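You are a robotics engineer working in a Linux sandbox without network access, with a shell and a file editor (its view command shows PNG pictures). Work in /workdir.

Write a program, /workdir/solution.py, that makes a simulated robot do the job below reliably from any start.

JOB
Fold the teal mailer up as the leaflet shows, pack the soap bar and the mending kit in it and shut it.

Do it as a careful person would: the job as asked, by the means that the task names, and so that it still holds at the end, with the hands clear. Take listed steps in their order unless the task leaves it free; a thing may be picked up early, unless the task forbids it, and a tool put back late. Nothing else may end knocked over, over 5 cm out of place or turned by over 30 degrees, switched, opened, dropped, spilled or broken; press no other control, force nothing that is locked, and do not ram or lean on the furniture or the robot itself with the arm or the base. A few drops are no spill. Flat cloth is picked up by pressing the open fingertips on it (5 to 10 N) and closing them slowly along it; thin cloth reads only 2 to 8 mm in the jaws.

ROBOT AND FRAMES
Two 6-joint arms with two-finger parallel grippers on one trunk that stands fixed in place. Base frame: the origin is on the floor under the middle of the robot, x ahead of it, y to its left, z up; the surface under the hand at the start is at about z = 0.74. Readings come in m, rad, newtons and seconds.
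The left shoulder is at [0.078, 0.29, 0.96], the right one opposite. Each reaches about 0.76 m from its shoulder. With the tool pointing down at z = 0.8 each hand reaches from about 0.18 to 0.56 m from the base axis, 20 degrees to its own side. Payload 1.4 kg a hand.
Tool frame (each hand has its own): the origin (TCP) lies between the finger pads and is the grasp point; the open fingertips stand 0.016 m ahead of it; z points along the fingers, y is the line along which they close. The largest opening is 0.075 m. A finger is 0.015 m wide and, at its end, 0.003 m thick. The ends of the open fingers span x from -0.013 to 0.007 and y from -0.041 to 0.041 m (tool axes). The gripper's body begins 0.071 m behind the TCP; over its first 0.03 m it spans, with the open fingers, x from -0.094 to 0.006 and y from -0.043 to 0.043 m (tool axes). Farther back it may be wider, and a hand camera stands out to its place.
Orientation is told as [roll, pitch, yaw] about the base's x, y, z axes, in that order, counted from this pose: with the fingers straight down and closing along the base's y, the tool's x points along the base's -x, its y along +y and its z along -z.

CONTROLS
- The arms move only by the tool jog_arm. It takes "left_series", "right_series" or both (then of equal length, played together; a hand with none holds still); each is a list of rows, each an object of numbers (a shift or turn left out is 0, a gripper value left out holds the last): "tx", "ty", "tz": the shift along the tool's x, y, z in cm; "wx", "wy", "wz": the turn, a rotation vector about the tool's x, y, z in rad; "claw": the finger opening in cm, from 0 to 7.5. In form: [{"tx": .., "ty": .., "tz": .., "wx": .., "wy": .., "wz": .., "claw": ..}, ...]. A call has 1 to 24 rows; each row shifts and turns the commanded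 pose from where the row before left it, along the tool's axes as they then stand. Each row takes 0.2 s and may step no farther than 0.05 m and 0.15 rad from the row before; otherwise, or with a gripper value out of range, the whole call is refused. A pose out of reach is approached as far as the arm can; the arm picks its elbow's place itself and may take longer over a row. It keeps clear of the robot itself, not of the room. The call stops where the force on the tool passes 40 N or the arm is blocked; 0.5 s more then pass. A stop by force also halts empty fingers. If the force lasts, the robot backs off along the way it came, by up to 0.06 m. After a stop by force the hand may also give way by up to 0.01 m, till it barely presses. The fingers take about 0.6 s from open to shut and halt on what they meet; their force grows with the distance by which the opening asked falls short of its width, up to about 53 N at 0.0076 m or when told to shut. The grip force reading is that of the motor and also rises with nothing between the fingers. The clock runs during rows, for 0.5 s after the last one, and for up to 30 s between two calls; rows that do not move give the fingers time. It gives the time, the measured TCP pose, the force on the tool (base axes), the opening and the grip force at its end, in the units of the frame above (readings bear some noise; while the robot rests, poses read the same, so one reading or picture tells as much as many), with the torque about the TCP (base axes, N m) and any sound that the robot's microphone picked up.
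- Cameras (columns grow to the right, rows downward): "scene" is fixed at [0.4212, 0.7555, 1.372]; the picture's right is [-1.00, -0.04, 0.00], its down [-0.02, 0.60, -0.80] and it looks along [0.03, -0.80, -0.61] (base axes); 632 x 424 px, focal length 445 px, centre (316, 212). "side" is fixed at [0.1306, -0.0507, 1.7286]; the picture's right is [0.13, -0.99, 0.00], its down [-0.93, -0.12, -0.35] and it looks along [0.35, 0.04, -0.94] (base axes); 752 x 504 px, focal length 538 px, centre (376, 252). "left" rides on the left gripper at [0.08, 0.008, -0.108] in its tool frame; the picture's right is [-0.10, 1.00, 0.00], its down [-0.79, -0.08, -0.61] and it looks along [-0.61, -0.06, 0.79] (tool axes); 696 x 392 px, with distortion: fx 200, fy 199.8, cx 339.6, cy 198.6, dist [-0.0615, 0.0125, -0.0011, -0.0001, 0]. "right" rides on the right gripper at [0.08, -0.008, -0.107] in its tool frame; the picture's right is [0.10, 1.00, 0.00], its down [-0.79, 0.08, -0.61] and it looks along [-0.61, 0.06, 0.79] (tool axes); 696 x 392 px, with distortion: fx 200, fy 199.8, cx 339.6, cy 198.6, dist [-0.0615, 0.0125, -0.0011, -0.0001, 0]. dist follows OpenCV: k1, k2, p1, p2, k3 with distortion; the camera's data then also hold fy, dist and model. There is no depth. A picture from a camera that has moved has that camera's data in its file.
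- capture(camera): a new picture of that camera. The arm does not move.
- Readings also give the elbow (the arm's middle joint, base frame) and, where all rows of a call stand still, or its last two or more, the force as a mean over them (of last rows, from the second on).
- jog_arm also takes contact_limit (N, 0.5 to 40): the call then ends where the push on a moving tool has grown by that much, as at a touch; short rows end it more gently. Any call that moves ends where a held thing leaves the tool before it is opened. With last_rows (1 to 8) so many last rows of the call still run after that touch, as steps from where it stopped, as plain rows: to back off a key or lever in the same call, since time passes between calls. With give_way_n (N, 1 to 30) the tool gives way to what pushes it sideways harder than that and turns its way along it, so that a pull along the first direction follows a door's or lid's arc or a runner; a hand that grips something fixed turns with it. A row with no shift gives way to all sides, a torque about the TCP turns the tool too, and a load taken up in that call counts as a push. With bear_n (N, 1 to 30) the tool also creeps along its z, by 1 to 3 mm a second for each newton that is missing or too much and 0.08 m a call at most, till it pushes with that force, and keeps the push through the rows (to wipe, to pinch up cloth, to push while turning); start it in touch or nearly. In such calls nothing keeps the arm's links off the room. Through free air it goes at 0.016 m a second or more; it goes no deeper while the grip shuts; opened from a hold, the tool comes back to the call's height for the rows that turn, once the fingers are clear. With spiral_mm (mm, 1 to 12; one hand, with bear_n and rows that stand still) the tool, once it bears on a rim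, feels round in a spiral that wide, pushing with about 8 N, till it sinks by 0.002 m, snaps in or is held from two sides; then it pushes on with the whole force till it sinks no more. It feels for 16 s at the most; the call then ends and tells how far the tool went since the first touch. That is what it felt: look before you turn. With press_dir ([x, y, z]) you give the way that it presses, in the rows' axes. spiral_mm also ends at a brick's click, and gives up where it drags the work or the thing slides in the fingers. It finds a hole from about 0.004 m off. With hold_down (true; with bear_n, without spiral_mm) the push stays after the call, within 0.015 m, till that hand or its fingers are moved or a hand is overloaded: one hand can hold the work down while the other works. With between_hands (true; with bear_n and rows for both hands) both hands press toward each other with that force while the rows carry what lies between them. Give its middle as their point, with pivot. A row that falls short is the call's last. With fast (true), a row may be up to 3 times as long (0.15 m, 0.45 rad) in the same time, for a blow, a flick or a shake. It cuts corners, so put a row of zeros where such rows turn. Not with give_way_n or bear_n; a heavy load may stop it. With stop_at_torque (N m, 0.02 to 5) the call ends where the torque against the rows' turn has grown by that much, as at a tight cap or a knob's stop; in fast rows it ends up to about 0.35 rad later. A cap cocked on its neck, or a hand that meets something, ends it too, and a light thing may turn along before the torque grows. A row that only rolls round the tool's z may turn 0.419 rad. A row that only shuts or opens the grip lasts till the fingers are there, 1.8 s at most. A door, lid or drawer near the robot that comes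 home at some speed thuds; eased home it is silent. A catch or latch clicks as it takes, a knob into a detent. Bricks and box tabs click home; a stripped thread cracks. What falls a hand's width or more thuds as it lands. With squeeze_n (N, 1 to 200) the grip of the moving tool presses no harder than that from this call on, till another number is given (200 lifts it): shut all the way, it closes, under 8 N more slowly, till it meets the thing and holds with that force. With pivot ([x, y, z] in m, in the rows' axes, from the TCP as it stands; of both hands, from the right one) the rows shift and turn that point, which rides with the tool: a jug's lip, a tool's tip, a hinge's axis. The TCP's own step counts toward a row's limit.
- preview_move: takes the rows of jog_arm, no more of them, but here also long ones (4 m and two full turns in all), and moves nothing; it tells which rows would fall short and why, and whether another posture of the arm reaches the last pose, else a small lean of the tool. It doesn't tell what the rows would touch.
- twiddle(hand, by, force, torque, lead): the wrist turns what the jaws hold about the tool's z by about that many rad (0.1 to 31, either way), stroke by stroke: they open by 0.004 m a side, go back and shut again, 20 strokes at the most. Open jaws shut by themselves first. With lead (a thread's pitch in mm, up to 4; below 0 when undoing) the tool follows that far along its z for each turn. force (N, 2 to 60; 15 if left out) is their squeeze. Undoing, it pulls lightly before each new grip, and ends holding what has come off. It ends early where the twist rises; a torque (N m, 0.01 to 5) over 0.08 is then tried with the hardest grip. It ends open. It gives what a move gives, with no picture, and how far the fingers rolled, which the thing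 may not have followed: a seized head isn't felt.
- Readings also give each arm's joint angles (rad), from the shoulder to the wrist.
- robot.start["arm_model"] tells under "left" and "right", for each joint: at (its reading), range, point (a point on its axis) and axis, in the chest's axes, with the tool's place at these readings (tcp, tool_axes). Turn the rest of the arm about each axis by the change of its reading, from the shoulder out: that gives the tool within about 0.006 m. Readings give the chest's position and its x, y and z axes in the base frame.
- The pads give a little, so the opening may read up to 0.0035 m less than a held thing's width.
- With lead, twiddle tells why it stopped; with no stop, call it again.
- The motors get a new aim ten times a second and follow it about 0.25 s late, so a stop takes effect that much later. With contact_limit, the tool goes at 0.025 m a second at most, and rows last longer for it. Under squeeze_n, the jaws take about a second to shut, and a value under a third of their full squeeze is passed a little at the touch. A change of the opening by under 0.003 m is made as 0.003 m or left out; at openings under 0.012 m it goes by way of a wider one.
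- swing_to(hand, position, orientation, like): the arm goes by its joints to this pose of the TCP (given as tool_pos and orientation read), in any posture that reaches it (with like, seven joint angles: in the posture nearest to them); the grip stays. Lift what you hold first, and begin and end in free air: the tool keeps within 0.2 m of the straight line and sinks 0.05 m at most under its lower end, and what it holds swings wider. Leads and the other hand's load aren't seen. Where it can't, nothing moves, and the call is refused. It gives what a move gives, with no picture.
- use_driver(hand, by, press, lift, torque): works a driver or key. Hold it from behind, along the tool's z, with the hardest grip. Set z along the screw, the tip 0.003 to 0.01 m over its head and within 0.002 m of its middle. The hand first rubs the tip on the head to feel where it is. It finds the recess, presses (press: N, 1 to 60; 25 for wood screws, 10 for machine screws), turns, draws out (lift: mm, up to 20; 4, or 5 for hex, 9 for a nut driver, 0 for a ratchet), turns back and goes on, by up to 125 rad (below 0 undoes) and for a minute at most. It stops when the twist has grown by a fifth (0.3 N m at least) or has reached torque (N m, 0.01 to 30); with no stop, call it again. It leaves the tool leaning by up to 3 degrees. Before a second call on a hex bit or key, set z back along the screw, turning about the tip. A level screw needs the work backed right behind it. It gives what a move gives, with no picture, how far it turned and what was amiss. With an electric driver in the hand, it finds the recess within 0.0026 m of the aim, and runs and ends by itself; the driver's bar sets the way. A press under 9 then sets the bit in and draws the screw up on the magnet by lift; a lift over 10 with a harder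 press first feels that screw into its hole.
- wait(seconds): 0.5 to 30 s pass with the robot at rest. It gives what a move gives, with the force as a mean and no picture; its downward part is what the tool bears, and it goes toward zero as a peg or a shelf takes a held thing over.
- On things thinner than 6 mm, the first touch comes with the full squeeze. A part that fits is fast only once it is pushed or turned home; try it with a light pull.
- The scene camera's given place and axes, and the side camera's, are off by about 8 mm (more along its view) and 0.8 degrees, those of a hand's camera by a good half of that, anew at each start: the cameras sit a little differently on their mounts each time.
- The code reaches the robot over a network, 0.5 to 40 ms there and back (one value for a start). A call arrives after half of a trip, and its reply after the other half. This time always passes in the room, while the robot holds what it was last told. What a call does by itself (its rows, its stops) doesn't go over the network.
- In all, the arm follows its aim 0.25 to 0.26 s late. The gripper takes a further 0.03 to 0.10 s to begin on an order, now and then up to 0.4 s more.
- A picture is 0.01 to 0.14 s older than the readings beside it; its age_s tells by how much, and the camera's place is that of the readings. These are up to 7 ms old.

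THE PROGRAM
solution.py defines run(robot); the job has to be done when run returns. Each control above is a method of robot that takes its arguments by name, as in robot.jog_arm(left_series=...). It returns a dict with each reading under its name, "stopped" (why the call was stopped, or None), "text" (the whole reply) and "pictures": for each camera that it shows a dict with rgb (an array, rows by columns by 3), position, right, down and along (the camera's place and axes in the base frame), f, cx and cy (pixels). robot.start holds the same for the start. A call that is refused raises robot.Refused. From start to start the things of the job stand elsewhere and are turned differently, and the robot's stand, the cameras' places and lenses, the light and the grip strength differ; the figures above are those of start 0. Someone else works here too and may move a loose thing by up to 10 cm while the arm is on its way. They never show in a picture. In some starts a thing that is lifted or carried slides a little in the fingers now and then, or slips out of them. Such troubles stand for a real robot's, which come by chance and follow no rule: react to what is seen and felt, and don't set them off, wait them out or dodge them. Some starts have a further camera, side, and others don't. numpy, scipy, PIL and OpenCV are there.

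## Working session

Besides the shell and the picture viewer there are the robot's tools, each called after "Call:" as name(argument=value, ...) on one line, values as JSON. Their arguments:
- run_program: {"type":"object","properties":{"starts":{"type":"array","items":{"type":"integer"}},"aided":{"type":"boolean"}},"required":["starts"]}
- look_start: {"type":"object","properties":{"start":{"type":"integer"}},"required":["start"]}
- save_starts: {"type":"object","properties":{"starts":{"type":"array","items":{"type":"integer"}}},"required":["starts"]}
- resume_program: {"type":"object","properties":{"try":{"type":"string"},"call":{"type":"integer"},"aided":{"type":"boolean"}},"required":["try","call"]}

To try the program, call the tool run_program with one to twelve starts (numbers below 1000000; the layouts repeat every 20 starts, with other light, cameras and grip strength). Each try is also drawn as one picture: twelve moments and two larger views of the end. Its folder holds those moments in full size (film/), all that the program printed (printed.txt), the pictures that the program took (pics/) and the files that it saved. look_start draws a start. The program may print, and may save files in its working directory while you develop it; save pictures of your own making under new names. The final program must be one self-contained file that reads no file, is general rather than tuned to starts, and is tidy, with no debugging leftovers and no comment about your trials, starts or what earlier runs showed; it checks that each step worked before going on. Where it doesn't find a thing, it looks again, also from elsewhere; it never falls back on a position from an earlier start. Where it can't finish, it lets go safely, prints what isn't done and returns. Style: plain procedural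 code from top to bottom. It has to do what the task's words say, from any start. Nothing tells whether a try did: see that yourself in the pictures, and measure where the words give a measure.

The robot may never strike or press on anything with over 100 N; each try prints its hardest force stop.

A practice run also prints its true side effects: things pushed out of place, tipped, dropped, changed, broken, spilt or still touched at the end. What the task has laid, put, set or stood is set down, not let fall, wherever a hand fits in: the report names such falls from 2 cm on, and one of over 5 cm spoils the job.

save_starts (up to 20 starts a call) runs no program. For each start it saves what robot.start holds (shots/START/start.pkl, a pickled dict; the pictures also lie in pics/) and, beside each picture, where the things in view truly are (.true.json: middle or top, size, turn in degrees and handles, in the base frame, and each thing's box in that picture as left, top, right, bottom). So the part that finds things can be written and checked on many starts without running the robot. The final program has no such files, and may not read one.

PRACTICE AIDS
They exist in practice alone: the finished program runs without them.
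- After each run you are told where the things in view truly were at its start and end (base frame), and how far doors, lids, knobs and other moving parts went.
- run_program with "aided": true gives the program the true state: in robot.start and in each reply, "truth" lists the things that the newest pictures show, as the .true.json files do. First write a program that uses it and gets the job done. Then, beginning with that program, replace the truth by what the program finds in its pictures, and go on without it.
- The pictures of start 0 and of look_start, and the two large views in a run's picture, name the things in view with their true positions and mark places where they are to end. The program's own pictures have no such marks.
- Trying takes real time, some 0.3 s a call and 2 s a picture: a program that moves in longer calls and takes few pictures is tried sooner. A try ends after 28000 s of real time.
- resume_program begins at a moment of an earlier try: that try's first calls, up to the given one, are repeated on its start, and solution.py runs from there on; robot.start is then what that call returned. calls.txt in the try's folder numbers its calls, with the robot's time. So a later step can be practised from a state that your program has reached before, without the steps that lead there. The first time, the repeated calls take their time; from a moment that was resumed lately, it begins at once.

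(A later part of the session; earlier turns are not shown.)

```bash
cd /workdir; cat dev/p/e_job.py; cat dev/wrap.py; cat dev/ed.py; cat dev/mk.sh
```

```text
# ---------------------------------------------------------------- the job

def back_off():
    """Set down what is carried, open the hands and draw them out along their fingers, then up and aside."""
    if S.held and holding(*S.held[:2]):
        s, name, grip = S.held
        here = vec(*to_base(fingertips(s))[:2], S.belief[2], grip[3])
        with suppress(Trouble):
            carry(s, name, over_item(s, here, 95, 0), 60)
            park(s, name, here, 95)
    S.held = None
    for s in SIDES:
        with suppress(Trouble):
            move({s: shifted(aim(s), 0, 0, 0)}, squeeze_n=200)
            if opening(s) > 1:
                move({s: aim(s)._replace(opening=min(opening(s) + 18, 75))}, rest=2)
    for s in sorted(SIDES, key=lambda s: -fingertips(s)[2]):
        with suppress(Trouble):
            if fingertips(s)[2] < 120:
                move({s: shifted(aim(s), *(-60 * aim(s).axes[:, 2]))}, speed=80)
        with suppress(Trouble):
            move({s: shifted(aim(s), 0, 0, max(125 - fingertips(s)[2], 0))})
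            move({s: shifted(aim(s), 0, s * max(170 - s * fingertips(s)[1], 0), 0)})


def recover():
    """Get clear of the mailer and measure it anew, from higher up if need be."""
    for height in (135, 175, 215):
        back_off()
        with suppress(Trouble):
            return survey(10, True, height) if S.flat_x else None
    raise Trouble("the mailer is not to be seen")


def ears_begun():
    return any(fold((wall + " ear", s)) > 45 for wall in WALL.values() for s in SIDES)


def front_begun():
    return fold("front") > 13


def wing_done(s):
    return fold(("wing", s)) > 84 or lid_lean() > 25


def list_steps():
    """What is to be done, in order: its name, how, how it is told to be done, and at which x the mailer stands."""
    steps = [("finding the blank", calibrate, lambda: S.flat_x, None)]
    for name in ITEMS:
        steps.append((f"making room by the {name}", partial(make_room, name), lambda name=name: len(S.locked) == 2 or not in_the_way(name), None))
    steps += [("curling the side flaps", curl_flaps, lambda: front_begun() or min(map(curl, SIDES)) > 9, S.flat_x),
              ("raising the back wall", raise_back_wall, lambda: front_begun() or fold("back") > 68, S.flat_x),
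              ("starting the front wall", start_front_wall, front_begun, WALL_X),
              ("raising the front wall", raise_front_wall, lambda: ears_begun() or fold("front") > 72, WALL_X)]
    for s, side in HAND.items():
        steps += [(f"turning the {side} ears in", partial(turn_ears, s), lambda s=s: not open_ears(s), WALL_X),
                  (f"rolling the {side} side", partial(roll_side, s), partial(side_done, s), WALL_X),
                  (f"seating the {side} tabs", partial(seat_tabs, s), lambda s=s: s in S.locked, None)]
    for name in ITEMS:
        steps.append((f"packing the {name}", partial(pack, name), lambda name=name: name in S.packed, LID_X))
    for s, side in HAND.items():
        steps.append((f"folding the {side} wing", partial(fold_wing, s), partial(wing_done, s), LID_X))
    return steps + [("folding the tuck flap", fold_tuck, lambda: fold("tuck") > 25 or lid_lean() > 25, LID_X),
                    ("shutting the lid", shut_lid, lambda: lid_lean() > 84, LID_X)]


def steps_left():
    return [(what, action, x) for what, action, done, x in list_steps() if not done()]


def attempt(what, action, slack=4):
    try:
        action()
        survey(slack)
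    except Trouble as why:
        print(f"Trouble with {what}: {why}.")
        recover()


def run(robot):
    begin(robot)
    tries, drags = Counter(), 0
    try:
        while steps_left():
            what, action, x = steps_left()[0]
            if tries[what] == 5 or drags == 9:
                raise Trouble(f"{what} does not succeed")
            if x and not in_place(x, drags):
                drags += 1
                attempt("sliding the mailer", partial(drag, x), 10)
            else:
                tries[what], drags = tries[what] + 1, 0
                attempt(what, action)
        print("The mailer is folded, packed and shut.")
    except Trouble as why:
        back_off()
        print(f"Stopped: {why}. Not done: {', '.join(what for what, _, _ in steps_left())}.")
"""development wrapper: logs estimates against the truth, saves views and states"""
import sys, os, pickle, time, inspect, copy, traceback, numpy as np, cv2
import main as M
from main import *
np.set_printoptions(suppress=True,precision=1,linewidth=220)
D=SimpleNamespace(n=0,truth={},seen=set(),k=0,snaps=set(),verbose=True,t0=time.time())
def log(*a):
    with open('log.txt','a') as f: print(*a,file=f)
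SHORT={'front':'F','back':'B','lid':'lid','tuck':'tuck'}; TRUE={'front':'front wall','back':'back wall','lid':'lid','tuck':'tuck flap'}
for s,w in((1,'left'),(-1,'right')):
    for k,a,b in(('outer','o','outer wall'),('top','t','wall top'),('inner','i','inner wall'),('front ear','fe','front ear'),('back ear','be','back ear'),('wing','w','lid wing')):
        SHORT[k,s]=w[0].upper()+a; TRUE[k,s]=w+' '+b
def where(n=1):
    f=sys._getframe(); out=[]
    while f and len(out)<n:
        c=f.f_code
        if c.co_filename.endswith('main.py') and c.co_name not in('move','play','call','<lambda>','take','<genexpr>','accept','fit_views'): out.append(f'{c.co_name}:{f.f_lineno}')
        f=f.f_back
    return '<'.join(out)
c=lambda v:','.join(str(int(round(x))) for x in v)
def true_folds(): return {k:D.truth[t]['now'] for k,t in TRUE.items() if t in D.seen and 'now' in D.truth[t]}
def true_pose():
    t=D.truth.get('teal mailer')
    if t and 'teal mailer' in D.seen: return c([*from_base(vec(*t['centre'])*1000),(t['yaw']+90-S.belief[2]+180)%360-180])+(f" t{t['tilt']}" if t['tilt'] else '')
    return ''
call0,move0,fit0,accept0,attempt0,spot0=M.call,M.move,M.fit_views,M.accept,M.attempt,M.spot_item
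def call(control,**k):
    D.n+=1; r=call0(control,**k); D.seen=set()
    for t in r.get('truth') or []:
        n=t['name'].replace('teal mailer ',''); D.truth[n]=t; D.seen.add(n)
    extra=[l[:130] for l in r['text'].split('\n') if l.startswith(('heard','stopped')) or 'short' in l]
    if extra: log(f'#{D.n} !',where(),*extra)
    return r
def felt(s):
    arm=S.arms[s]; q=read_joints(s); p,a,J=forward(s,q); J=(J[:3]+np.cross(J[3:].T,a@TIP).T)/1000; w=1/(FRICTION_LAG*STIFFNESS)
    return rz(-S.belief[2])@np.linalg.lstsq((J*w).T,(arm.sent-arm.lag-q)*STIFFNESS*w,rcond=None)[0]
def move(paths,**k):
    move0(paths,**k); o=f'#{D.n} {where()}'
    for s in paths:
        p=fingertips(s); a=aim(s); o+=f" {HAND[s][0].upper()}{c(p)} e{c(p-a.place-a.axes@TIP)} F{c(felt(s))}"+(f' o{opening(s):.1f}' if 0.3<opening(s)<74 else '')
    tf=true_folds(); ch={k:v for k,v in tf.items() if abs(v-D.last.get(k,0))>=2}; D.last.update(ch)
    log(o,'|',' '.join(f'{SHORT[k]}={v:.0f}' for k,v in ch.items()),'|',true_pose())
    if where().split(':')[0] in D.snaps: snap()
D.last={}
def snap(cam='scene'):
    p=M.call('capture',camera=cam)['pictures'][cam]; v=make_view(p); q=project(v,v.given,to_base(vec(30,0,50))); im=p['rgb']
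    x=int(np.clip(q[0]-170,0,im.shape[1]-340)); y=int(np.clip(q[1]-130,0,im.shape[0]-240)); cv2.imwrite(f'snap_{D.n:03d}.png',im[y:y+240,x:x+340,::-1])
def state(): return copy.deepcopy({k:(v if k!='reply' else {a:b for a,b in v.items() if a!='pictures'}) for k,v in vars(S).items() if k not in('robot','views')})
def slim(v): return SimpleNamespace(side=v.side,rgb=v.rgb,f=v.f,centre=v.centre,given=v.given,joints=v.joints)
def fit_views(views,start,slack,loose,*a,**k):
    t=time.time(); st=state(); f=fit0(views,start,slack,loose,*a,**k); D.k+=1; tf=true_folds(); old=S.belief; S.belief=f.belief; tp=true_pose(); S.belief=old
    pickle.dump(dict(views=[slim(v) for v in views],state=st,start=start,slack=slack,loose=set(loose),truth={k:D.truth[k] for k in D.seen},tf=tf,folds=f.folds,belief=f.belief,where=where(2)),open(f'look_{D.n:03d}_{D.k:02d}.pkl','wb'))
    show=[k for k in SHORT if k in loose or (k in tf and abs(tf[k]-f.folds[INDEX[k]])>4) or abs(f.folds[INDEX[k]]-S.folds[INDEX[k]])>5]
    log(f'#{D.n} LOOK {where(2)} {f.found.sum()}/{f.expected.sum()} at {c(f.belief[:3])} d{c(f.belief[:3]-start[:3])} err {tp} |',' '.join(f"{SHORT[k]}={f.folds[INDEX[k]]:.0f}"+(f'({tf[k]:.0f})' if k in tf else '') for k in show),f'{time.time()-t:.1f}s' if time.time()-t>2 else '')
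    return f
def spot_item(view,name,*a,**k):
    e,p=spot0(view,name,*a,**k); t=D.truth.get(name); D.k+=1
    if view.side and 'survey' not in where(3): pickle.dump(dict(views=[slim(view)],state=state(),name=name,truth=t),open(f'item_{D.n:03d}_{D.k:02d}.pkl','wb'))
    if ('pick_up' in where() or 'pack' in where()) and p is not None: log(f'#{D.n} ITEM {name} {e:.3f} {c(p)}',('err '+c([p[0]-t['centre'][0]*1000,p[1]-t['centre'][1]*1000,(p[2]-t['yaw']+90)%180-90])) if t else '')
    return e,p
def mark(what):
    log(f'== {what} call {D.n} t={S.reply["time"]:.0f} real={time.time()-D.t0:.0f} clicks={S.clicks}'); pickle.dump((state(),D.n,D.last,what),open(f'state_{D.n}.pkl','wb'))
review0=M.review
def review(f):
    t=time.time(); old=f.folds.copy(); review0(f); tf=true_folds()
    log(f'#{D.n} REVIEW {f.found.sum()}/{f.expected.sum()} |',' '.join(f"{SHORT[k]}={f.folds[INDEX[k]]:.0f}"+(f'({tf[k]:.0f})' if k in tf else '') for k in SHORT if abs(old[INDEX[k]]-f.folds[INDEX[k]])>4 or abs(tf.get(k,f.folds[INDEX[k]])-f.folds[INDEX[k]])>6),f'{time.time()-t:.1f}s')
M.review=review
def attempt(what,*a,**k):
    if D.stop and D.stop in what: raise SystemExit
    mark(what); return attempt0(what,*a,**k)
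def pr(*a): log('PRINT',*a); print(*a)
M.call,M.move,M.fit_views,M.attempt,M.spot_item,M.print=call,move,fit_views,attempt,spot_item,pr
def dev(robot,resume=None,stop=None,snaps=(),patch=None):
    """resume: state file glob under runs/"""
    D.stop=stop; D.snaps=set(snaps); D.n=0; D.k=0; D.last={}; D.t0=time.time()
    try:
        if resume:
            import glob
            f=glob.glob('/workdir/runs/'+resume)[0]; d=pickle.load(open(f,'rb'))
            st,D.n,D.last=d[:3] if isinstance(d,tuple) else (d['state'],int(os.path.basename(f).split('_')[1]),{})
            def begin(robot):
                vars(S).update(dict(items={},held=None,locked=set())); vars(S).update(st); S.robot=robot; S.views=[]
                if patch: patch()
            M.begin=begin
        M.run(robot); mark('end')
    except SystemExit: mark(stop)
    except Exception: log(traceback.format_exc()); raise
def sub(path, old, new, count=1):
    path=P.get(path,path); s=open(path).read(); assert s.count(old)>=1, old[:70]; open(path,'w').write(s.replace(old,new,count))
def between(path, a, b, new):
    path=P.get(path,path); s=open(path).read(); i=s.index(a); j=s.index(b,i) if b else len(s); open(path,'w').write(s[:i]+new+s[j:])
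P={k:f'/workdir/dev/p/{v}.py' for k,v in dict(A='a_base',B='b_see',C='c_track',D='d_steps',E='e_job').items()}
#!/bin/bash
cat /workdir/dev/p/[a-z]_*.py > /workdir/dev/main.py
```

```bash
cd /workdir/runs; grep -n "^==\|PRINT" 084_start5/log.txt | cut -c1-160; echo; awk '/== rolling the left side/{f=1} f' 084_start5/log.txt | grep -v "lift_off\|release_floor\|hold_floor\|survey:[0-9]* L\|back_off\|bear_down" | cut -c1-190 | head -90
```

```text
1:== finding the blank call 0 t=0 real=0 clicks=0
13:== making room by the soap bar call 21 t=22 real=51 clicks=0
28:== sliding the mailer call 36 t=40 real=83 clicks=0
37:== sliding the mailer call 46 t=54 real=111 clicks=0
46:== curling the side flaps call 56 t=65 real=142 clicks=0
53:== sliding the mailer call 64 t=76 real=170 clicks=0
62:== raising the back wall call 74 t=88 real=196 clicks=0
84:== sliding the mailer call 99 t=143 real=322 clicks=0
93:== starting the front wall call 109 t=162 real=357 clicks=0
110:== raising the front wall call 127 t=201 real=440 clicks=0
124:== turning the left ears in call 142 t=239 real=530 clicks=0
142:== rolling the left side call 160 t=282 real=628 clicks=0
177:== seating the left tabs call 197 t=362 real=814 clicks=0
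185:== turning the right ears in call 205 t=381 real=852 clicks=0
203:== rolling the right side call 223 t=424 real=953 clicks=0
209:PRINT Trouble with rolling the right side: the mailer is not as it was.
221:== sliding the mailer call 239 t=450 real=1005 clicks=0
230:== rolling the right side call 249 t=471 real=1041 clicks=0
237:PRINT Trouble with rolling the right side: the mailer is not as it was.
249:== rolling the right side call 266 t=496 real=1095 clicks=0
275:== rolling the right side call 294 t=556 real=1215 clicks=0
301:== rolling the right side call 322 t=610 real=1329 clicks=0
335:PRINT Stopped: rolling the right side does not succeed. Not done: rolling the right side, seating the right tabs, packing the soap bar, packing the mending 
336:== end call 358 t=673 real=1461 clicks=0

== rolling the left side call 160 t=282 real=628 clicks=0
#164 roll_side:1170 L-11,212,96 e-1,2,1 F0,-1,0 |  | 1,5,1,1
#165 LOOK glance:794<roll_side:1172 243/284 at 429,-2,-3 d0,0,0 err 1,5,1,0 |  
#166 straighten_wall:1121 L88,67,32 e-2,0,0 F0,0,0 |  | 1,5,1,0
#167 straighten_wall:1122 L57,67,32 e-1,0,0 F-4,0,0 | B=92 lid=-22 | -1,5,1,2
#168 straighten_wall:1123 L90,68,34 e0,1,2 F1,-1,1 | B=86 lid=-20 | -1,5,1,2
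#169 straighten_wall:1124 L80,175,72 e0,0,0 F0,0,0 |  | -1,5,1,2
#170 straighten_wall:1121 L-90,66,41 e0,-1,1 F-1,1,2 |  | -1,5,1,2
#171 straighten_wall:1122 L-60,65,41 e-2,-2,1 F3,0,-1 | F=92 | -1,5,1,1
#172 straighten_wall:1123 L-92,68,40 e-2,1,0 F0,0,0 | F=87 | -1,5,1,1
#173 straighten_wall:1124 L-79,175,82 e1,0,2 F0,-1,-1 |  | -1,5,1,1
#174 roll_side:1175 L-9,240,28 e-1,2,-2 F0,-1,0 |  | -1,5,1,1
#175 LOOK glance:794<roll_side:1176 170/216 at 428,-2,-3 d-1,0,1 err 0,5,1,1 |  
#176 raise_side:1158 L-10,209,11 e-2,1,0 F0,-1,0 |  | 0,5,1,1
#177 raise_side:1159 L-13,72,87 e-5,-2,5 F1,-2,-1 o65.1 | Lo=90 Lt=29 Li=9 Lfe=90 | 0,5,1,1
#178 raise_side:1160 L-9,68,23 e-2,-1,1 F0,-3,-5 o44.3 | Lt=99 Li=40 | 0,5,1,1
#179 ! roll_side:1180 stopped in row 9 (left hand): the held thing left the tool; the commanded pose is now the measured one
#180 roll_side:1180 L-8,87,9 e-6,3,-1 F0,0,-2 o13.0 | Lt=69 Li=110 | 1,5,1,1
#181 roll_side:1182 L-8,87,9 e-6,1,-1 F0,0,-2 o8.6 |  | 1,5,1,1
#182 roll_side:1183 L-11,86,5 e-9,2,-6 F0,0,-5 o12.7 |  | 1,5,1,1
#183 roll_side:1184 L-3,75,9 e-1,0,-2 F0,0,0 o29.7 | Lw=17 | 1,5,1,1
#184 roll_side:1185 L-2,76,102 e0,1,1 F0,0,0 o29.7 |  | 1,5,1,1
#185 press_wall_top:1197 L0,88,77 e-1,1,-1 F0,0,0 o48.3 |  | 1,5,1,1
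#186 press_wall_top:1200 L-2,88,66 e-2,2,1 F0,0,-6 o51.0 |  | 1,5,1,1
#187 press_wall_top:1200 L-2,89,65 e-2,2,0 F0,-1,-10 o51.0 |  | 1,5,1,1
#188 press_wall_top:1200 L-2,90,65 e-2,3,-1 F0,-1,-16 o51.0 |  | 1,5,1,1
#190 roll_side:1190 L-25,159,123 e0,-1,-2 F0,0,2 o51.3 |  | 1,5,1,1
#197 LOOK survey:780<attempt:1530 485/536 at 428,-2,-3 d0,0,0 err 1,5,1,1 | Lo=91(90) Lt=81(69) Li=98(109) 
== seating the left tabs call 197 t=362 real=814 clicks=0
#198 press_wall_top:1197 L0,88,76 e0,1,-2 F0,0,1 o50.0 |  | 1,5,1,1
#199 press_wall_top:1200 L-1,88,66 e-1,1,1 F0,0,-5 o50.0 |  | 1,5,1,1
#200 press_wall_top:1200 L-1,88,66 e-1,2,0 F0,0,-10 o50.0 |  | 1,5,1,1
#201 press_wall_top:1200 L-1,89,64 e-1,2,-2 F0,0,-15 o50.0 |  | 1,5,1,1
#205 LOOK survey:780<attempt:1530 483/535 at 427,-1,-3 d0,1,0 err 2,4,1,1 | Lo=92(90) Lt=81(70) Li=98(109) 
== turning the right ears in call 205 t=381 real=852 clicks=0
#209 turn_ears:1105 R-11,-200,94 e-1,0,-1 F0,-1,1 |  | 2,4,1,1
#210 LOOK glance:794<turn_ears:1106 223/255 at 428,-1,-3 d0,-1,0 err 1,4,1,1 | Lt=81(70) Li=98(109) 
#211 turn_ear:1091 R110,-118,13 e-2,0,0 F0,0,0 |  | 1,4,1,1
#212 turn_ear:1093 R47,-50,22 e9,-2,7 F4,1,0 | B=81 Lo=88 Lt=63 Li=91 Rbe=172 | 1,4,1,2
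#213 turn_ear:1094 R26,-111,18 e1,1,1 F0,0,0 | Rbe=91 | 2,4,1,2
#214 turn_ear:1095 R29,-160,71 e-1,1,-1 F-1,-1,1 |  | 2,4,1,2
#215 turn_ear:1091 R-116,-119,17 e-4,-1,-2 F0,0,0 |  | 2,4,1,2
#216 turn_ear:1093 R-45,-54,21 e-14,3,-1 F-2,-1,0 | F=81 Rfe=171 | 2,4,1,2
#217 turn_ear:1094 R-31,-110,20 e-3,0,-2 F0,-1,1 | Rfe=89 | 2,4,1,2
#218 turn_ear:1095 R-33,-157,77 e0,2,0 F0,-2,1 |  | 2,4,1,2
#223 LOOK survey:780<attempt:1530 395/581 at 426,19,-4 d-1,20,-1 err 1,5,2,1 | F=80 B=80 Lo=98(51) Lt=81(50) Li=98(63) Rfe=103(89) Rbe=94(91) 
== rolling the right side call 223 t=424 real=953 clicks=0
#227 roll_side:1170 R-14,-211,92 e-4,-1,-3 F0,0,0 | F=92 B=92 Lfe=146 Lbe=148 | 7,7,1,0
#228 LOOK glance:794<roll_side:1172 108/271 at 430,20,-4 d3,1,-1 err 4,6,1,0 | F=80(92) B=83(92) Lo=86(72) Lt=81(38) Li=98(79) Lfe=90(146) Lbe=90(148) Rfe=103(89) 
PRINT Trouble with rolling the right side: the mailer is not as it was.
#239 LOOK survey:780<recover:1486 423/579 at 433,42,-5 d7,23,-1 err 2,4,2,1 | F=86 B=87 Lo=87(51) Lt=81(47) Li=98(65) Lfe=90(86) Rfe=103(89) 
#239 REVIEW 438/578 | Lo=87(51) Lt=81(47) Li=98(65) Rfe=89(89) 4.2s
== sliding the mailer call 239 t=450 real=1005 clicks=0
#240 drag:917 L-2,86,94 e-2,0,-2 F0,0,1 o50.0 R-3,-118,31 e-3,0,-1 F0,0,1 |  | 2,4,2,1
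#242 LOOK glance:794<drag:918 187/263 at 433,42,-5 d0,0,0 err 2,4,2,1 | Lo=90(51) Lt=81(47) Li=98(65) Lfe=90(86) 
#243 drag:919 L-3,87,66 e-3,1,0 F0,0,-4 o50.0 R-3,-119,6 e-3,-1,3 F1,0,-5 | Lo=49 Lt=54 Lfe=85 | 2,4,1,1
#244 drag:920 L-3,45,67 e-1,1,1 F0,-3,-4 o50.0 R12,-159,6 e-3,0,3 F2,-2,-7 | Lo=53 Lfe=102 Lbe=103 Rt=10 | 8,-30,1,5
#245 drag:923 L-3,45,67 e-3,2,1 F0,-3,-4 o50.0 R12,-159,6 e-5,0,3 F2,-2,-7 |  | 8,-30,1,5
#246 drag:924 L-2,48,122 e-1,4,-2 F-1,0,1 o50.0 R12,-156,124 e-3,3,-1 F0,-1,0 | Lfe=88 Lbe=91 | 8,-30,1,5
#249 LOOK survey:780<attempt:1530 427/565 at 437,6,-1 d2,6,-1 err 1,5,1,1 | Lo=91(51) Lt=81(53) Li=98(65) 
== rolling the right side call 249 t=471 real=1041 clicks=0
#253 roll_side:1170 R-12,-210,94 e-2,0,-1 F0,0,0 |  | 8,18,1,-3
#254 roll_side:1175 R-11,-239,29 e-2,-1,-1 F0,0,1 |  | 8,18,1,-3
#255 LOOK glance:794<roll_side:1176 75/208 at 436,6,-1 d-1,1,0 err 8,17,1,-3 | B=89(85) lid=-24(-19) Lo=90(50) Lt=81(50) Li=98(66) 
PRINT Trouble with rolling the right side: the mailer is not as it was.
#266 LOOK survey:780<recover:1486 430/572 at 443,19,-5 d6,14,-4 err 1,5,1,1 | Lo=90(43) Lt=81(49) Li=98(62) 
#266 REVIEW 427/576 | Lo=89(43) Lt=81(49) Li=98(62) 3.5s
== rolling the right side call 266 t=496 real=1095 clicks=0
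#270 roll_side:1170 R-13,-211,92 e-3,-1,-3 F-1,0,0 |  | 1,5,1,1
#271 roll_side:1175 R-9,-238,30 e-1,0,0 F-1,0,0 |  | 1,5,1,1
#272 LOOK glance:794<roll_side:1176 147/190 at 444,20,-5 d0,0,0 err 1,4,1,1 | Lo=90(36) Lt=81(54) Li=98(69) 
#273 raise_side:1158 R-12,-208,7 e-4,0,-3 F-1,-1,0 |  | 1,4,1,1
#274 raise_side:1159 R-11,-73,84 e-3,2,1 F0,2,-1 o65.3 | Ro=90 Rt=25 Ri=16 | 1,4,1,1
#275 raise_side:1160 R-10,-70,19 e-2,-1,-3 F-1,2,-3 o43.2 | Rt=96 Ri=46 | 1,4,1,1
#276 ! roll_side:1180 stopped in row 9 (right hand): the held thing left the tool; the commanded pose is now the measured one
#277 roll_side:1180 R-9,-88,11 e-7,-4,1 F1,0,-3 o11.1 | Rt=70 Ri=108 | 1,4,1,1
#278 roll_side:1182 R-9,-89,11 e-7,-3,0 F1,1,-3 o8.6 | Ri=111 | 1,4,1,1
#279 roll_side:1183 R-12,-87,5 e-10,-4,-6 F1,0,-5 o12.7 |  | 1,4,1,1
#280 roll_side:1184 R-4,-77,9 e-1,-2,-2 F0,0,0 o29.7 |  | 1,4,1,1
#281 roll_side:1185 R-1,-78,101 e1,-3,0 F0,0,0 o29.4 | Ro=51 Rt=51 Ri=64 Rbe=88 | 1,4,1,1
#282 press_wall_top:1197 R2,-87,78 e2,0,0 F0,0,0 o49.7 |  | 1,4,1,1
#283 press_wall_top:1200 R1,-86,66 e1,1,1 F0,0,-6 o49.4 | Rt=53 Ri=66 | 1,4,1,1
#284 press_wall_top:1200 R0,-88,65 e1,-1,-1 F0,0,-10 o49.4 | Ro=49 Rbe=85 | 1,4,1,1
#285 press_wall_top:1200 R-3,-91,62 e-2,-4,-4 F0,0,-15 o49.4 | B=87 | 1,4,1,1
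#287 roll_side:1190 R-27,-161,123 e-2,-1,-2 F0,0,1 o49.7 |  | 1,4,1,1
#294 LOOK survey:780<attempt:1530 362/511 at 444,20,-5 d0,0,1 err 0,5,1,2 | Lo=90(40) Lt=81(52) Li=98(65) Ro=47(48) Rt=64(51) Ri=50(64) 
== rolling the right side call 294 t=556 real=1215 clicks=0
#298 roll_side:1170 R-12,-211,93 e-2,-1,-2 F0,0,0 |  | 0,5,1,2
#299 roll_side:1175 R-9,-239,86 e-1,-1,0 F0,0,0 |  | 0,5,1,2
#300 LOOK glance:794<roll_side:1176 161/232 at 444,21,-5 d0,1,0 err 0,4,1,2 | Lo=90(36) Lt=81(55) Li=98(69) Lfe=90(84) Rt=65(51) 
```

```bash
cd /workdir/runs; for r in 082_start0 083_start0 083_start1 083_start2 083_start3; do echo "#### $r"; grep -n "^==" $r/log.txt | cut -c1-100 | tail -8; awk '/== rolling the/{f=1} /== (turn|pack|slid)/{f=0} f' $r/log.txt | grep -v "lift_off\|release_floor\|hold_floor\|survey:[0-9]* L\|back_off\|bear_down" | cut -c1-190 | head -50; done
```

```text
#### 082_start0
1:== starting the front wall call 88 t=118 real=0 clicks=0
24:== raising the front wall call 114 t=174 real=100 clicks=0
45:== turning the left ears in call 138 t=229 real=205 clicks=0
63:== turning the right ears in call 156 t=273 real=302 clicks=0
81:== straightening the walls call 174 t=318 real=400 clicks=0
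99:== rolling the right side call 192 t=357 real=476 clicks=0
166:== end call 260 t=514 real=803 clicks=2
== rolling the right side call 192 t=357 real=476 clicks=0
#196 roll_side:1074 R-10,-239,29 e-2,-1,-1 F0,0,0 |  | -4,5,1,1
#197 LOOK glance:744<roll_side:1075 213/253 at 431,-2,-4 d0,0,0 err -4,5,1,1 | Lt=14(9) 
#198 roll_side:1076 R-11,-208,5 e-3,0,-1 F-1,0,0 |  | -4,5,1,1
#199 roll_side:1077 R-12,-73,83 e-4,5,5 F0,1,-1 o64.9 | B=84 Ro=90 Rt=29 Ri=10 Rfe=90 Rbe=90 | -4,5,1,1
#200 roll_side:1079 R-9,-70,36 e-1,3,6 F1,3,-4 o38.4 | Rt=93 Ri=38 | -4,5,1,1
#201 roll_side:1081 R1,-70,16 e2,1,6 F0,0,-2 o38.0 | Ri=55 | -4,5,1,1
#202 roll_side:1082 R3,-85,14 e3,0,5 F0,0,-2 o8.7 | Rt=79 Ri=101 | -4,5,1,1
#203 roll_side:1083 R-1,-87,11 e-1,-2,2 F0,0,-1 o29.9 |  | -4,5,1,1
#204 roll_side:1084 R-22,-157,124 e-2,-1,0 F0,0,0 o29.9 |  | -4,5,1,1
#209 LOOK survey:735<attempt:1320 547/620 at 431,-1,-3 d0,0,0 err -4,5,1,0 | Lt=14(9) Ro=90(90) Rt=60(79) Ri=100(100) 2.3s
#213 roll_side:1074 R-8,-239,30 e0,-1,0 F0,0,0 |  | -4,5,1,0
#214 LOOK glance:744<roll_side:1075 187/230 at 431,-2,-3 d0,0,0 err -4,5,1,0 | Lt=14(9) 
#215 roll_side:1076 R-11,-209,4 e-3,-1,-2 F0,0,0 |  | -4,5,1,0
#216 roll_side:1077 R-14,-75,80 e-6,4,2 F0,0,-1 o65.1 |  | -4,5,1,0
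#217 ! roll_side:1079 heard: click, click
#217 roll_side:1079 R-14,-70,29 e-6,2,-2 F0,2,0 o38.0 | B=88 Rt=81 Ri=98 | -4,5,1,0
#218 roll_side:1081 R-2,-71,10 e-1,0,0 F0,0,0 o38.0 |  | -4,5,1,0
#219 roll_side:1082 R-4,-86,8 e-4,0,-1 F0,0,0 o8.5 |  | -4,5,1,0
#220 roll_side:1083 R-3,-87,7 e-3,-1,-2 F0,0,1 o29.7 |  | -4,5,1,0
#221 roll_side:1084 R-23,-156,124 e-3,0,0 F0,0,0 o29.7 |  | -4,5,1,0
#226 LOOK survey:735<attempt:1320 544/612 at 430,-1,-3 d0,0,0 err -4,5,1,0 | Lt=14(9) Ro=90(90) Rt=60(82) Ri=104(98) 
#230 roll_side:1074 R-8,-238,29 e0,0,-1 F0,0,1 |  | -4,5,1,0
#231 LOOK glance:744<roll_side:1075 180/229 at 431,-2,-3 d0,0,0 err -4,6,1,0 | Lt=14(9) Ri=104(98) 
#232 roll_side:1076 R-12,-209,5 e-4,-1,-1 F0,0,0 |  | -4,6,1,0
#233 roll_side:1077 R-14,-73,79 e-6,5,1 F0,-1,0 o64.6 |  | -4,6,1,0
#234 roll_side:1079 R-15,-70,30 e-7,2,-1 F0,2,0 o38.4 |  | -4,6,1,0
#235 roll_side:1081 R-3,-71,11 e-2,0,1 F0,0,0 o38.4 |  | -4,6,1,0
#236 roll_side:1082 R-4,-86,7 e-4,0,-2 F0,0,1 o8.7 |  | -4,6,1,0
#237 roll_side:1083 R-4,-87,8 e-4,-1,-1 F0,0,1 o29.7 |  | -4,6,1,0
#238 roll_side:1084 R-23,-156,124 e-3,0,0 F0,0,1 o29.7 |  | -4,6,1,0
#243 LOOK survey:735<attempt:1320 547/613 at 431,-2,-3 d0,0,0 err -4,5,1,0 | Lt=14(9) Ro=90(90) Rt=60(83) Ri=99(96) 2.0s
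#247 roll_side:1074 R-9,-239,29 e-1,-1,-1 F0,0,0 |  | -4,5,1,0
#248 LOOK glance:744<roll_side:1075 185/231 at 431,-2,-4 d0,0,0 err -4,6,1,1 | Lt=14(9) 
#249 roll_side:1076 R-12,-208,5 e-4,0,-1 F0,0,0 |  | -4,6,1,1
#250 roll_side:1077 R-14,-75,80 e-6,4,3 F0,0,0 o65.3 |  | -3,6,1,1
#251 roll_side:1079 R-16,-70,28 e-8,2,-2 F0,2,0 o38.0 | Rt=83 Ri=96 | -3,6,1,1
#252 roll_side:1081 R-3,-71,11 e-2,0,1 F0,0,0 o38.0 |  | -3,5,1,1
#253 roll_side:1082 R-4,-86,8 e-4,0,-1 F0,0,0 o8.7 |  | -3,5,1,1
#254 roll_side:1083 R-5,-87,8 e-5,-1,-1 F0,0,1 o29.7 |  | -3,5,1,1
#255 roll_side:1084 R-23,-156,124 e-3,0,0 F0,0,0 o29.7 |  | -3,5,1,1
#260 LOOK survey:735<attempt:1320 540/609 at 431,-2,-3 d0,0,0 err -3,5,1,0 | Lt=14(9) Ro=90(90) Rt=60(84) Ri=101(96) 
PRINT Stopped: rolling the right side did not succeed. Not done: rolling the right side, rolling the left side, packing the soap bar, packing the mending kit, folding the left wing, folding 
== end call 260 t=514 real=803 clicks=2
#### 083_start0
34:== curling the side flaps call 46 t=52 real=92 clicks=0
41:== raising the back wall call 54 t=64 real=114 clicks=0
61:== starting the front wall call 76 t=118 real=216 clicks=0
85:== raising the front wall call 103 t=175 real=324 clicks=0
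99:== turning the left ears in call 118 t=214 real=395 clicks=0
117:== turning the right ears in call 136 t=257 real=470 clicks=0
135:== straightening the walls call 154 t=302 real=546 clicks=0
193:== end call 214 t=425 real=759 clicks=0
#### 083_start1
155:== raising the front wall call 185 t=311 real=574 clicks=0
169:== turning the left ears in call 200 t=350 real=644 clicks=0
187:== turning the right ears in call 218 t=393 real=723 clicks=0
205:== straightening the walls call 236 t=438 real=804 clicks=0
236:== rolling the right side call 268 t=504 real=914 clicks=0
259:== rolling the left side call 290 t=551 real=1008 clicks=2
313:== packing the soap bar call 346 t=654 real=1276 clicks=2
376:== end call 410 t=819 real=1544 clicks=2
== rolling the right side call 268 t=504 real=914 clicks=0
#272 roll_side:1080 R-8,-238,30 e0,0,0 F0,0,0 |  | -2,6,1,2
#273 LOOK glance:746<roll_side:1081 196/238 at 434,-2,-5 d1,0,0 err -3,6,1,2 |  
#274 roll_side:1082 R-11,-209,4 e-3,-1,-2 F0,1,-1 |  | -3,6,1,2
#275 roll_side:1083 R-11,-76,82 e-3,2,4 F0,2,-2 o65.4 | Ro=90 Rt=26 Ri=12 Rbe=90 | -3,6,1,2
#276 roll_side:1085 R-8,-72,35 e0,0,4 F1,4,-4 o36.9 | Rt=93 Ri=42 | -3,6,1,2
#277 roll_side:1087 R0,-73,16 e0,-1,6 F1,1,-3 o37.2 | Rt=95 Ri=56 | -3,6,1,2
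#278 roll_side:1088 R1,-87,15 e1,-1,6 F1,1,-3 o8.7 | Rt=71 Ri=109 | -3,6,1,2
#279 roll_side:1090 R-2,-89,12 e-2,-3,3 F0,0,-2 o29.8 | Rt=76 Ri=103 | -3,6,1,2
#280 roll_side:1091 R-1,-87,100 e-1,-1,1 F0,0,-1 o29.8 |  | -3,6,1,2
#281 roll_side:1094 R-3,-88,77 e-3,-1,0 F0,0,0 o48.7 |  | -3,6,1,2
#282 roll_side:1097 R-5,-89,64 e-5,-3,-1 F0,0,-4 o48.7 | Rt=80 Ri=100 | -3,6,1,2
#283 ! roll_side:1097 heard: click, click
#283 roll_side:1097 R-6,-90,63 e-5,-3,-3 F0,0,-8 o48.7 | B=88 | -3,6,1,2
#285 roll_side:1099 R-30,-161,124 e-5,-1,-1 F0,0,0 o48.7 |  | -3,6,1,2
#290 LOOK survey:737<attempt:1341 534/636 at 435,-3,-5 d0,-1,0 err -3,7,1,2 | Ro=90(90) Rt=60(80) Ri=100(99) 
== rolling the left side call 290 t=551 real=1008 clicks=2
#294 roll_side:1080 L-6,239,32 e2,1,2 F0,0,0 |  | -3,6,1,2
#295 LOOK glance:746<roll_side:1081 174/260 at 436,-4,-4 d1,0,0 err -4,6,1,1 |  
#296 roll_side:1082 L-8,208,3 e0,0,-3 F-1,0,0 |  | -4,6,1,1
#297 roll_side:1083 L-10,77,79 e-2,-2,1 F1,-3,-1 o64.8 | Lo=90 Lt=26 Li=14 Lfe=90 | -4,6,1,1
#298 roll_side:1085 L-6,71,35 e2,-1,4 F1,-4,-7 o37.2 | Lt=100 Li=35 | -4,6,1,1
#299 roll_side:1087 L11,83,25 e11,12,15 F1,-2,-6 o37.5 | Lt=97 Li=65 | 0,7,1,-2
#300 roll_side:1088 L20,85,29 e20,-1,20 F1,-3,-8 o9.0 | Lt=69 Li=111 | 4,7,1,-5
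#301 roll_side:1090 L14,81,23 e13,-5,13 F0,0,-4 o30.1 | Lt=73 Li=88 | 4,7,1,-5
#302 roll_side:1091 L3,84,99 e2,-2,0 F1,0,-1 o29.8 | Lo=50 Lt=54 Li=58 Lfe=85 | 4,7,1,-5
#303 roll_side:1094 L4,89,77 e4,2,0 F0,-1,-1 o49.9 | Lbe=89 | 4,7,1,-5
#304 roll_side:1097 L3,90,67 e3,3,1 F0,-1,-6 o49.9 | Lt=58 Li=61 | 4,7,1,-5
#305 roll_side:1097 L2,91,66 e2,4,0 F0,-1,-11 o49.9 |  | 4,7,1,-5
#306 roll_side:1097 L2,92,65 e2,5,-1 F0,-1,-16 o49.9 | Lo=48 Lt=62 Li=58 | 4,7,1,-5
#308 roll_side:1099 L-24,161,123 e1,1,-2 F0,0,0 o49.9 |  | 4,7,1,-5
#313 LOOK survey:737<attempt:1341 456/584 at 442,-5,-10 d6,-2,-5 err -4,7,1,1 | Lo=42(48) Lt=16(54) Li=101(58) Lfe=89(85) 
#314 drag:859 L3,119,37 e3,1,4 F0,-1,-2 R-3,-88,95 e-3,-2,-1 F0,0,1 o51.2 | Lo=20 Lt=64 Li=66 | -3,-13,1,1
#316 LOOK glance:746<drag:860 40/297 at 441,-5,-10 d-1,0,0 err -3,-13,2,1 | Lo=43(20) Lt=16(64) Li=102(66) Lfe=89(84) 
PRINT Trouble with rolling the left side: the mailer is not as it was.
#328 LOOK survey:737<attempt:1346 269/612 at 442,-9,-9 d0,-4,0 err -3,-12,1,1 | F=87 B=82 lid=-13 tuck=29 Lo=50(30) Lt=20(54) Li=105(58) Lfe=52(84) Lbe=76(88) Lw=101(21) Ro=48(90) Rt=80(80) 
#330 LOOK locate:724<survey:741 248/563 at 442,-7,-9 d-6,-1,-3 err -3,-14,1,1 | F=87 B=82 lid=-14(-18) tuck=9 Lo=52(30) Lt=68(54) Li=102(58) Lfe=40(84) Lbe=64(88) Lw=104(21) Ro=47(90) Rt=8(8
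#331 drag:859 L5,119,35 e5,1,2 F0,-1,-2 R-4,-121,39 e-4,-3,6 F1,2,-4 | Lo=19 Lt=67 Li=64 | -3,-16,1,1
#333 LOOK glance:746<drag:860 22/214 at 442,-6,-10 d0,1,0 err -2,-17,1,2 | B=83(88) lid=-14(-18) Lo=52(19) Li=102(64) Lfe=40(84) Lbe=64(88) Lw=104(21) Ro=47(90) Rt=8(81) Rw=16(-0) 
PRINT Trouble with rolling the left side: the mailer is not as it was.
#344 LOOK survey:737<attempt:1346 270/554 at 442,-10,-9 d0,-4,1 err -3,-13,1,2 | F=87 B=82 lid=-14(-18) tuck=13(-1) Lo=86(30) Lt=64(54) Li=104(58) Lfe=36(84) Lbe=41(88) Lw=101(21) Ro=48(90) 
#346 LOOK locate:724<survey:741 212/549 at 445,9,-9 d-4,0,-4 err -3,-33,1,2 | F=87 B=84 lid=-14(-18) tuck=30(-1) Lo=91(30) Lt=88(54) Li=102(58) Lfe=88(84) Lbe=63(88) Lw=-0(21) Ro=31(90) Rt=1
#346 LOOK locate:724<survey:741 134/534 at 450,-8,-7 d2,-6,0 err -11,-17,1,0 | F=67 B=85 lid=-14(-18) tuck=32(-1) Lo=90(30) Lt=92(54) Li=104(58) Lfe=40(84) Lbe=50(88) Lw=104(21) Ro=45(90) Rt
#346 LOOK locate:724<survey:741 279/580 at 442,-11,-9 d-2,-4,3 err -3,-13,1,2 | F=87 B=85 lid=-17(-18) tuck=8(-1) Lo=87(30) Lt=64(54) Li=104(58) Lfe=40(84) Lbe=39(88) Lw=103(21) Ro=47(90) Rt
#### 083_start2
22:== end call 30 t=30 real=57 clicks=0
#### 083_start3
42:== curling the side flaps call 56 t=65 real=121 clicks=0
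49:== raising the back wall call 64 t=76 real=143 clicks=0
70:== end call 82 t=109 real=199 clicks=0
```

```bash
cd /workdir; grep -n "def roll_side" -A48 /tmp/p_083/d_steps.py; grep -n "def on_flap" -A12 /tmp/p_083/d_steps.py; grep -n "def roll\|def on_flap\|def side" dev/st.py
```

```text
278:def roll_side(s):
279-    """Raise an outer wall, roll its inner wall down over the ears and pinch the two till the tabs click."""
280-    def on_flap(outer, inner, tilt, claw, radius, inward, downward, pitch=22):
281-        v = 88 + 63.4 * cosd(outer) + 6.6 * cosd(outer + inner / 2) + radius * cosd(outer + inner) + 1.5 * sind(outer + inner)
282-        z = 1.5 + 63.4 * sind(outer) + 6.6 * sind(outer + inner / 2) + radius * sind(outer + inner) - 1.5 * cosd(outer + inner)
283-        claw = min((90.5 - v) / cosd(tilt), 75) if claw is None else claw
284-        return pose((-8, s * v, z), upright(s, tilt, pitch), claw, (0, -s * inward, -downward), (0, -s * claw / 2, 16))
285-
286-    def astride(z, claw, tilt):
287-        return pose((0, s * 90, z), upright(s, tilt, 22), claw, tip=(0, s * claw / 2, 16))
288-
289-    hold_floor(-s)
290-    axes, clicks = upright(s, 55, 8), S.clicks
291-    move({s: [pose((-8, s * 230, 85), axes), pose((-8, s * 238, 30), axes)]}, rest=1)
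292-    glance(s)
293-    move({s: [pose((-8, s * 232, 6), axes), pose((-8, s * 208, 6), axes)]}, speed=40, turn=0.3)
294-    move({s: [on_flap(15, 25, 55, 0, 50, 0, -1, 8), on_flap(40, 25, 55, 0, 48, 1, -1, 10),
295-              on_flap(65, 30, 55, 40, 45, 1.5, 0, 14), on_flap(90, 40, 55, 65, 42, 2, 0, 18)]}, speed=50, turn=0.4)
296-    move({s: [on_flap(92, 65, 50, None, 42, 2, 1), on_flap(92, 90, 38, None, 42, 2.5, 1.5),
297-              on_flap(90, 115, 27, None, 42, 3, 1.5), on_flap(90, 140, 16, None, 42, 3, 1.5)]}, speed=50, turn=0.4)
298-    move({s: [astride(25, 36, 8), astride(9, 38, 3)]}, speed=30, turn=0.3)
299-    move({s: [astride(9, claw, 2) for claw in (30, 24, 18, 12)] + [astride(9, 9, 2)._replace(opening=0)]}, speed=15, rest=3)
300-    layers = round(opening(s) / CARD)
301-    move({s: aim(s)._replace(opening=30)}, rest=3)
302-    move({s: shifted(aim(s), 0, 0, 90)})
303-    if layers == 3 and S.clicks < clicks + 2:
304-        top = pose((0, s * 84, 67), sideways(s, 25), 50, tip=(-3, 0, 16))
305-        move({s: [shifted(top, -10, s * 25, 40), shifted(top, 0, 0, 12)]})
306-        for force in (5, 10, 16):
307-            if S.clicks < clicks + 2:
308-                move({s: [top, top._replace(wrench=np.r_[down(force), 0, 0, 0])]}, speed=40, rest=1)
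309-        lift_off(s, 35)
310-    move({s: pose((-25, s * 160, 125), aim(s).axes, 50)})
311-    release_floor(-s)
312-    S.folds[[INDEX["front ear", s], INDEX["back ear", s]]] = 90
313-    expect({("outer", s): 90, ("top", s): 81, ("inner", s): 98})
314-
315-
316-# ---------------------------------------------------------------- the soap and the kit
317-
318-def find_item(name):
319-    """An item's x, y and yaw in the base frame, roughly."""
320-    def best(views, *others):
321-        return min([spot_item(view, name) for view in views] + list(others), key=lambda found: found[0])
322-
323-    error, place = best(S.views)
324-    if error > 0.07:
325-        error, place = best([take(camera) for camera in S.fixed_cameras], (error, place))
326-    for x, y in ((330, 300), (430, 380), (400, 200)):
280:    def on_flap(outer, inner, tilt, claw, radius, inward, downward, pitch=22):
281-        v = 88 + 63.4 * cosd(outer) + 6.6 * cosd(outer + inner / 2) + radius * cosd(outer + inner) + 1.5 * sind(outer + inner)
282-        z = 1.5 + 63.4 * sind(outer) + 6.6 * sind(outer + inner / 2) + radius * sind(outer + inner) - 1.5 * cosd(outer + inner)
283-        claw = min((90.5 - v) / cosd(tilt), 75) if claw is None else claw
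284-        return pose((-8, s * v, z), upright(s, tilt, pitch), claw, (0, -s * inward, -downward), (0, -s * claw / 2, 16))
285-
286-    def astride(z, claw, tilt):
287-        return pose((0, s * 90, z), upright(s, tilt, 22), claw, tip=(0, s * claw / 2, 16))
288-
289-    hold_floor(-s)
290-    axes, clicks = upright(s, 55, 8), S.clicks
291-    move({s: [pose((-8, s * 230, 85), axes), pose((-8, s * 238, 30), axes)]}, rest=1)
292-    glance(s)
115:def roll(s,o,Tt,tilt,w=None,d=42,F=(0,0),p=22,u=-8):
135:def side(s):
213:def side(s):
```

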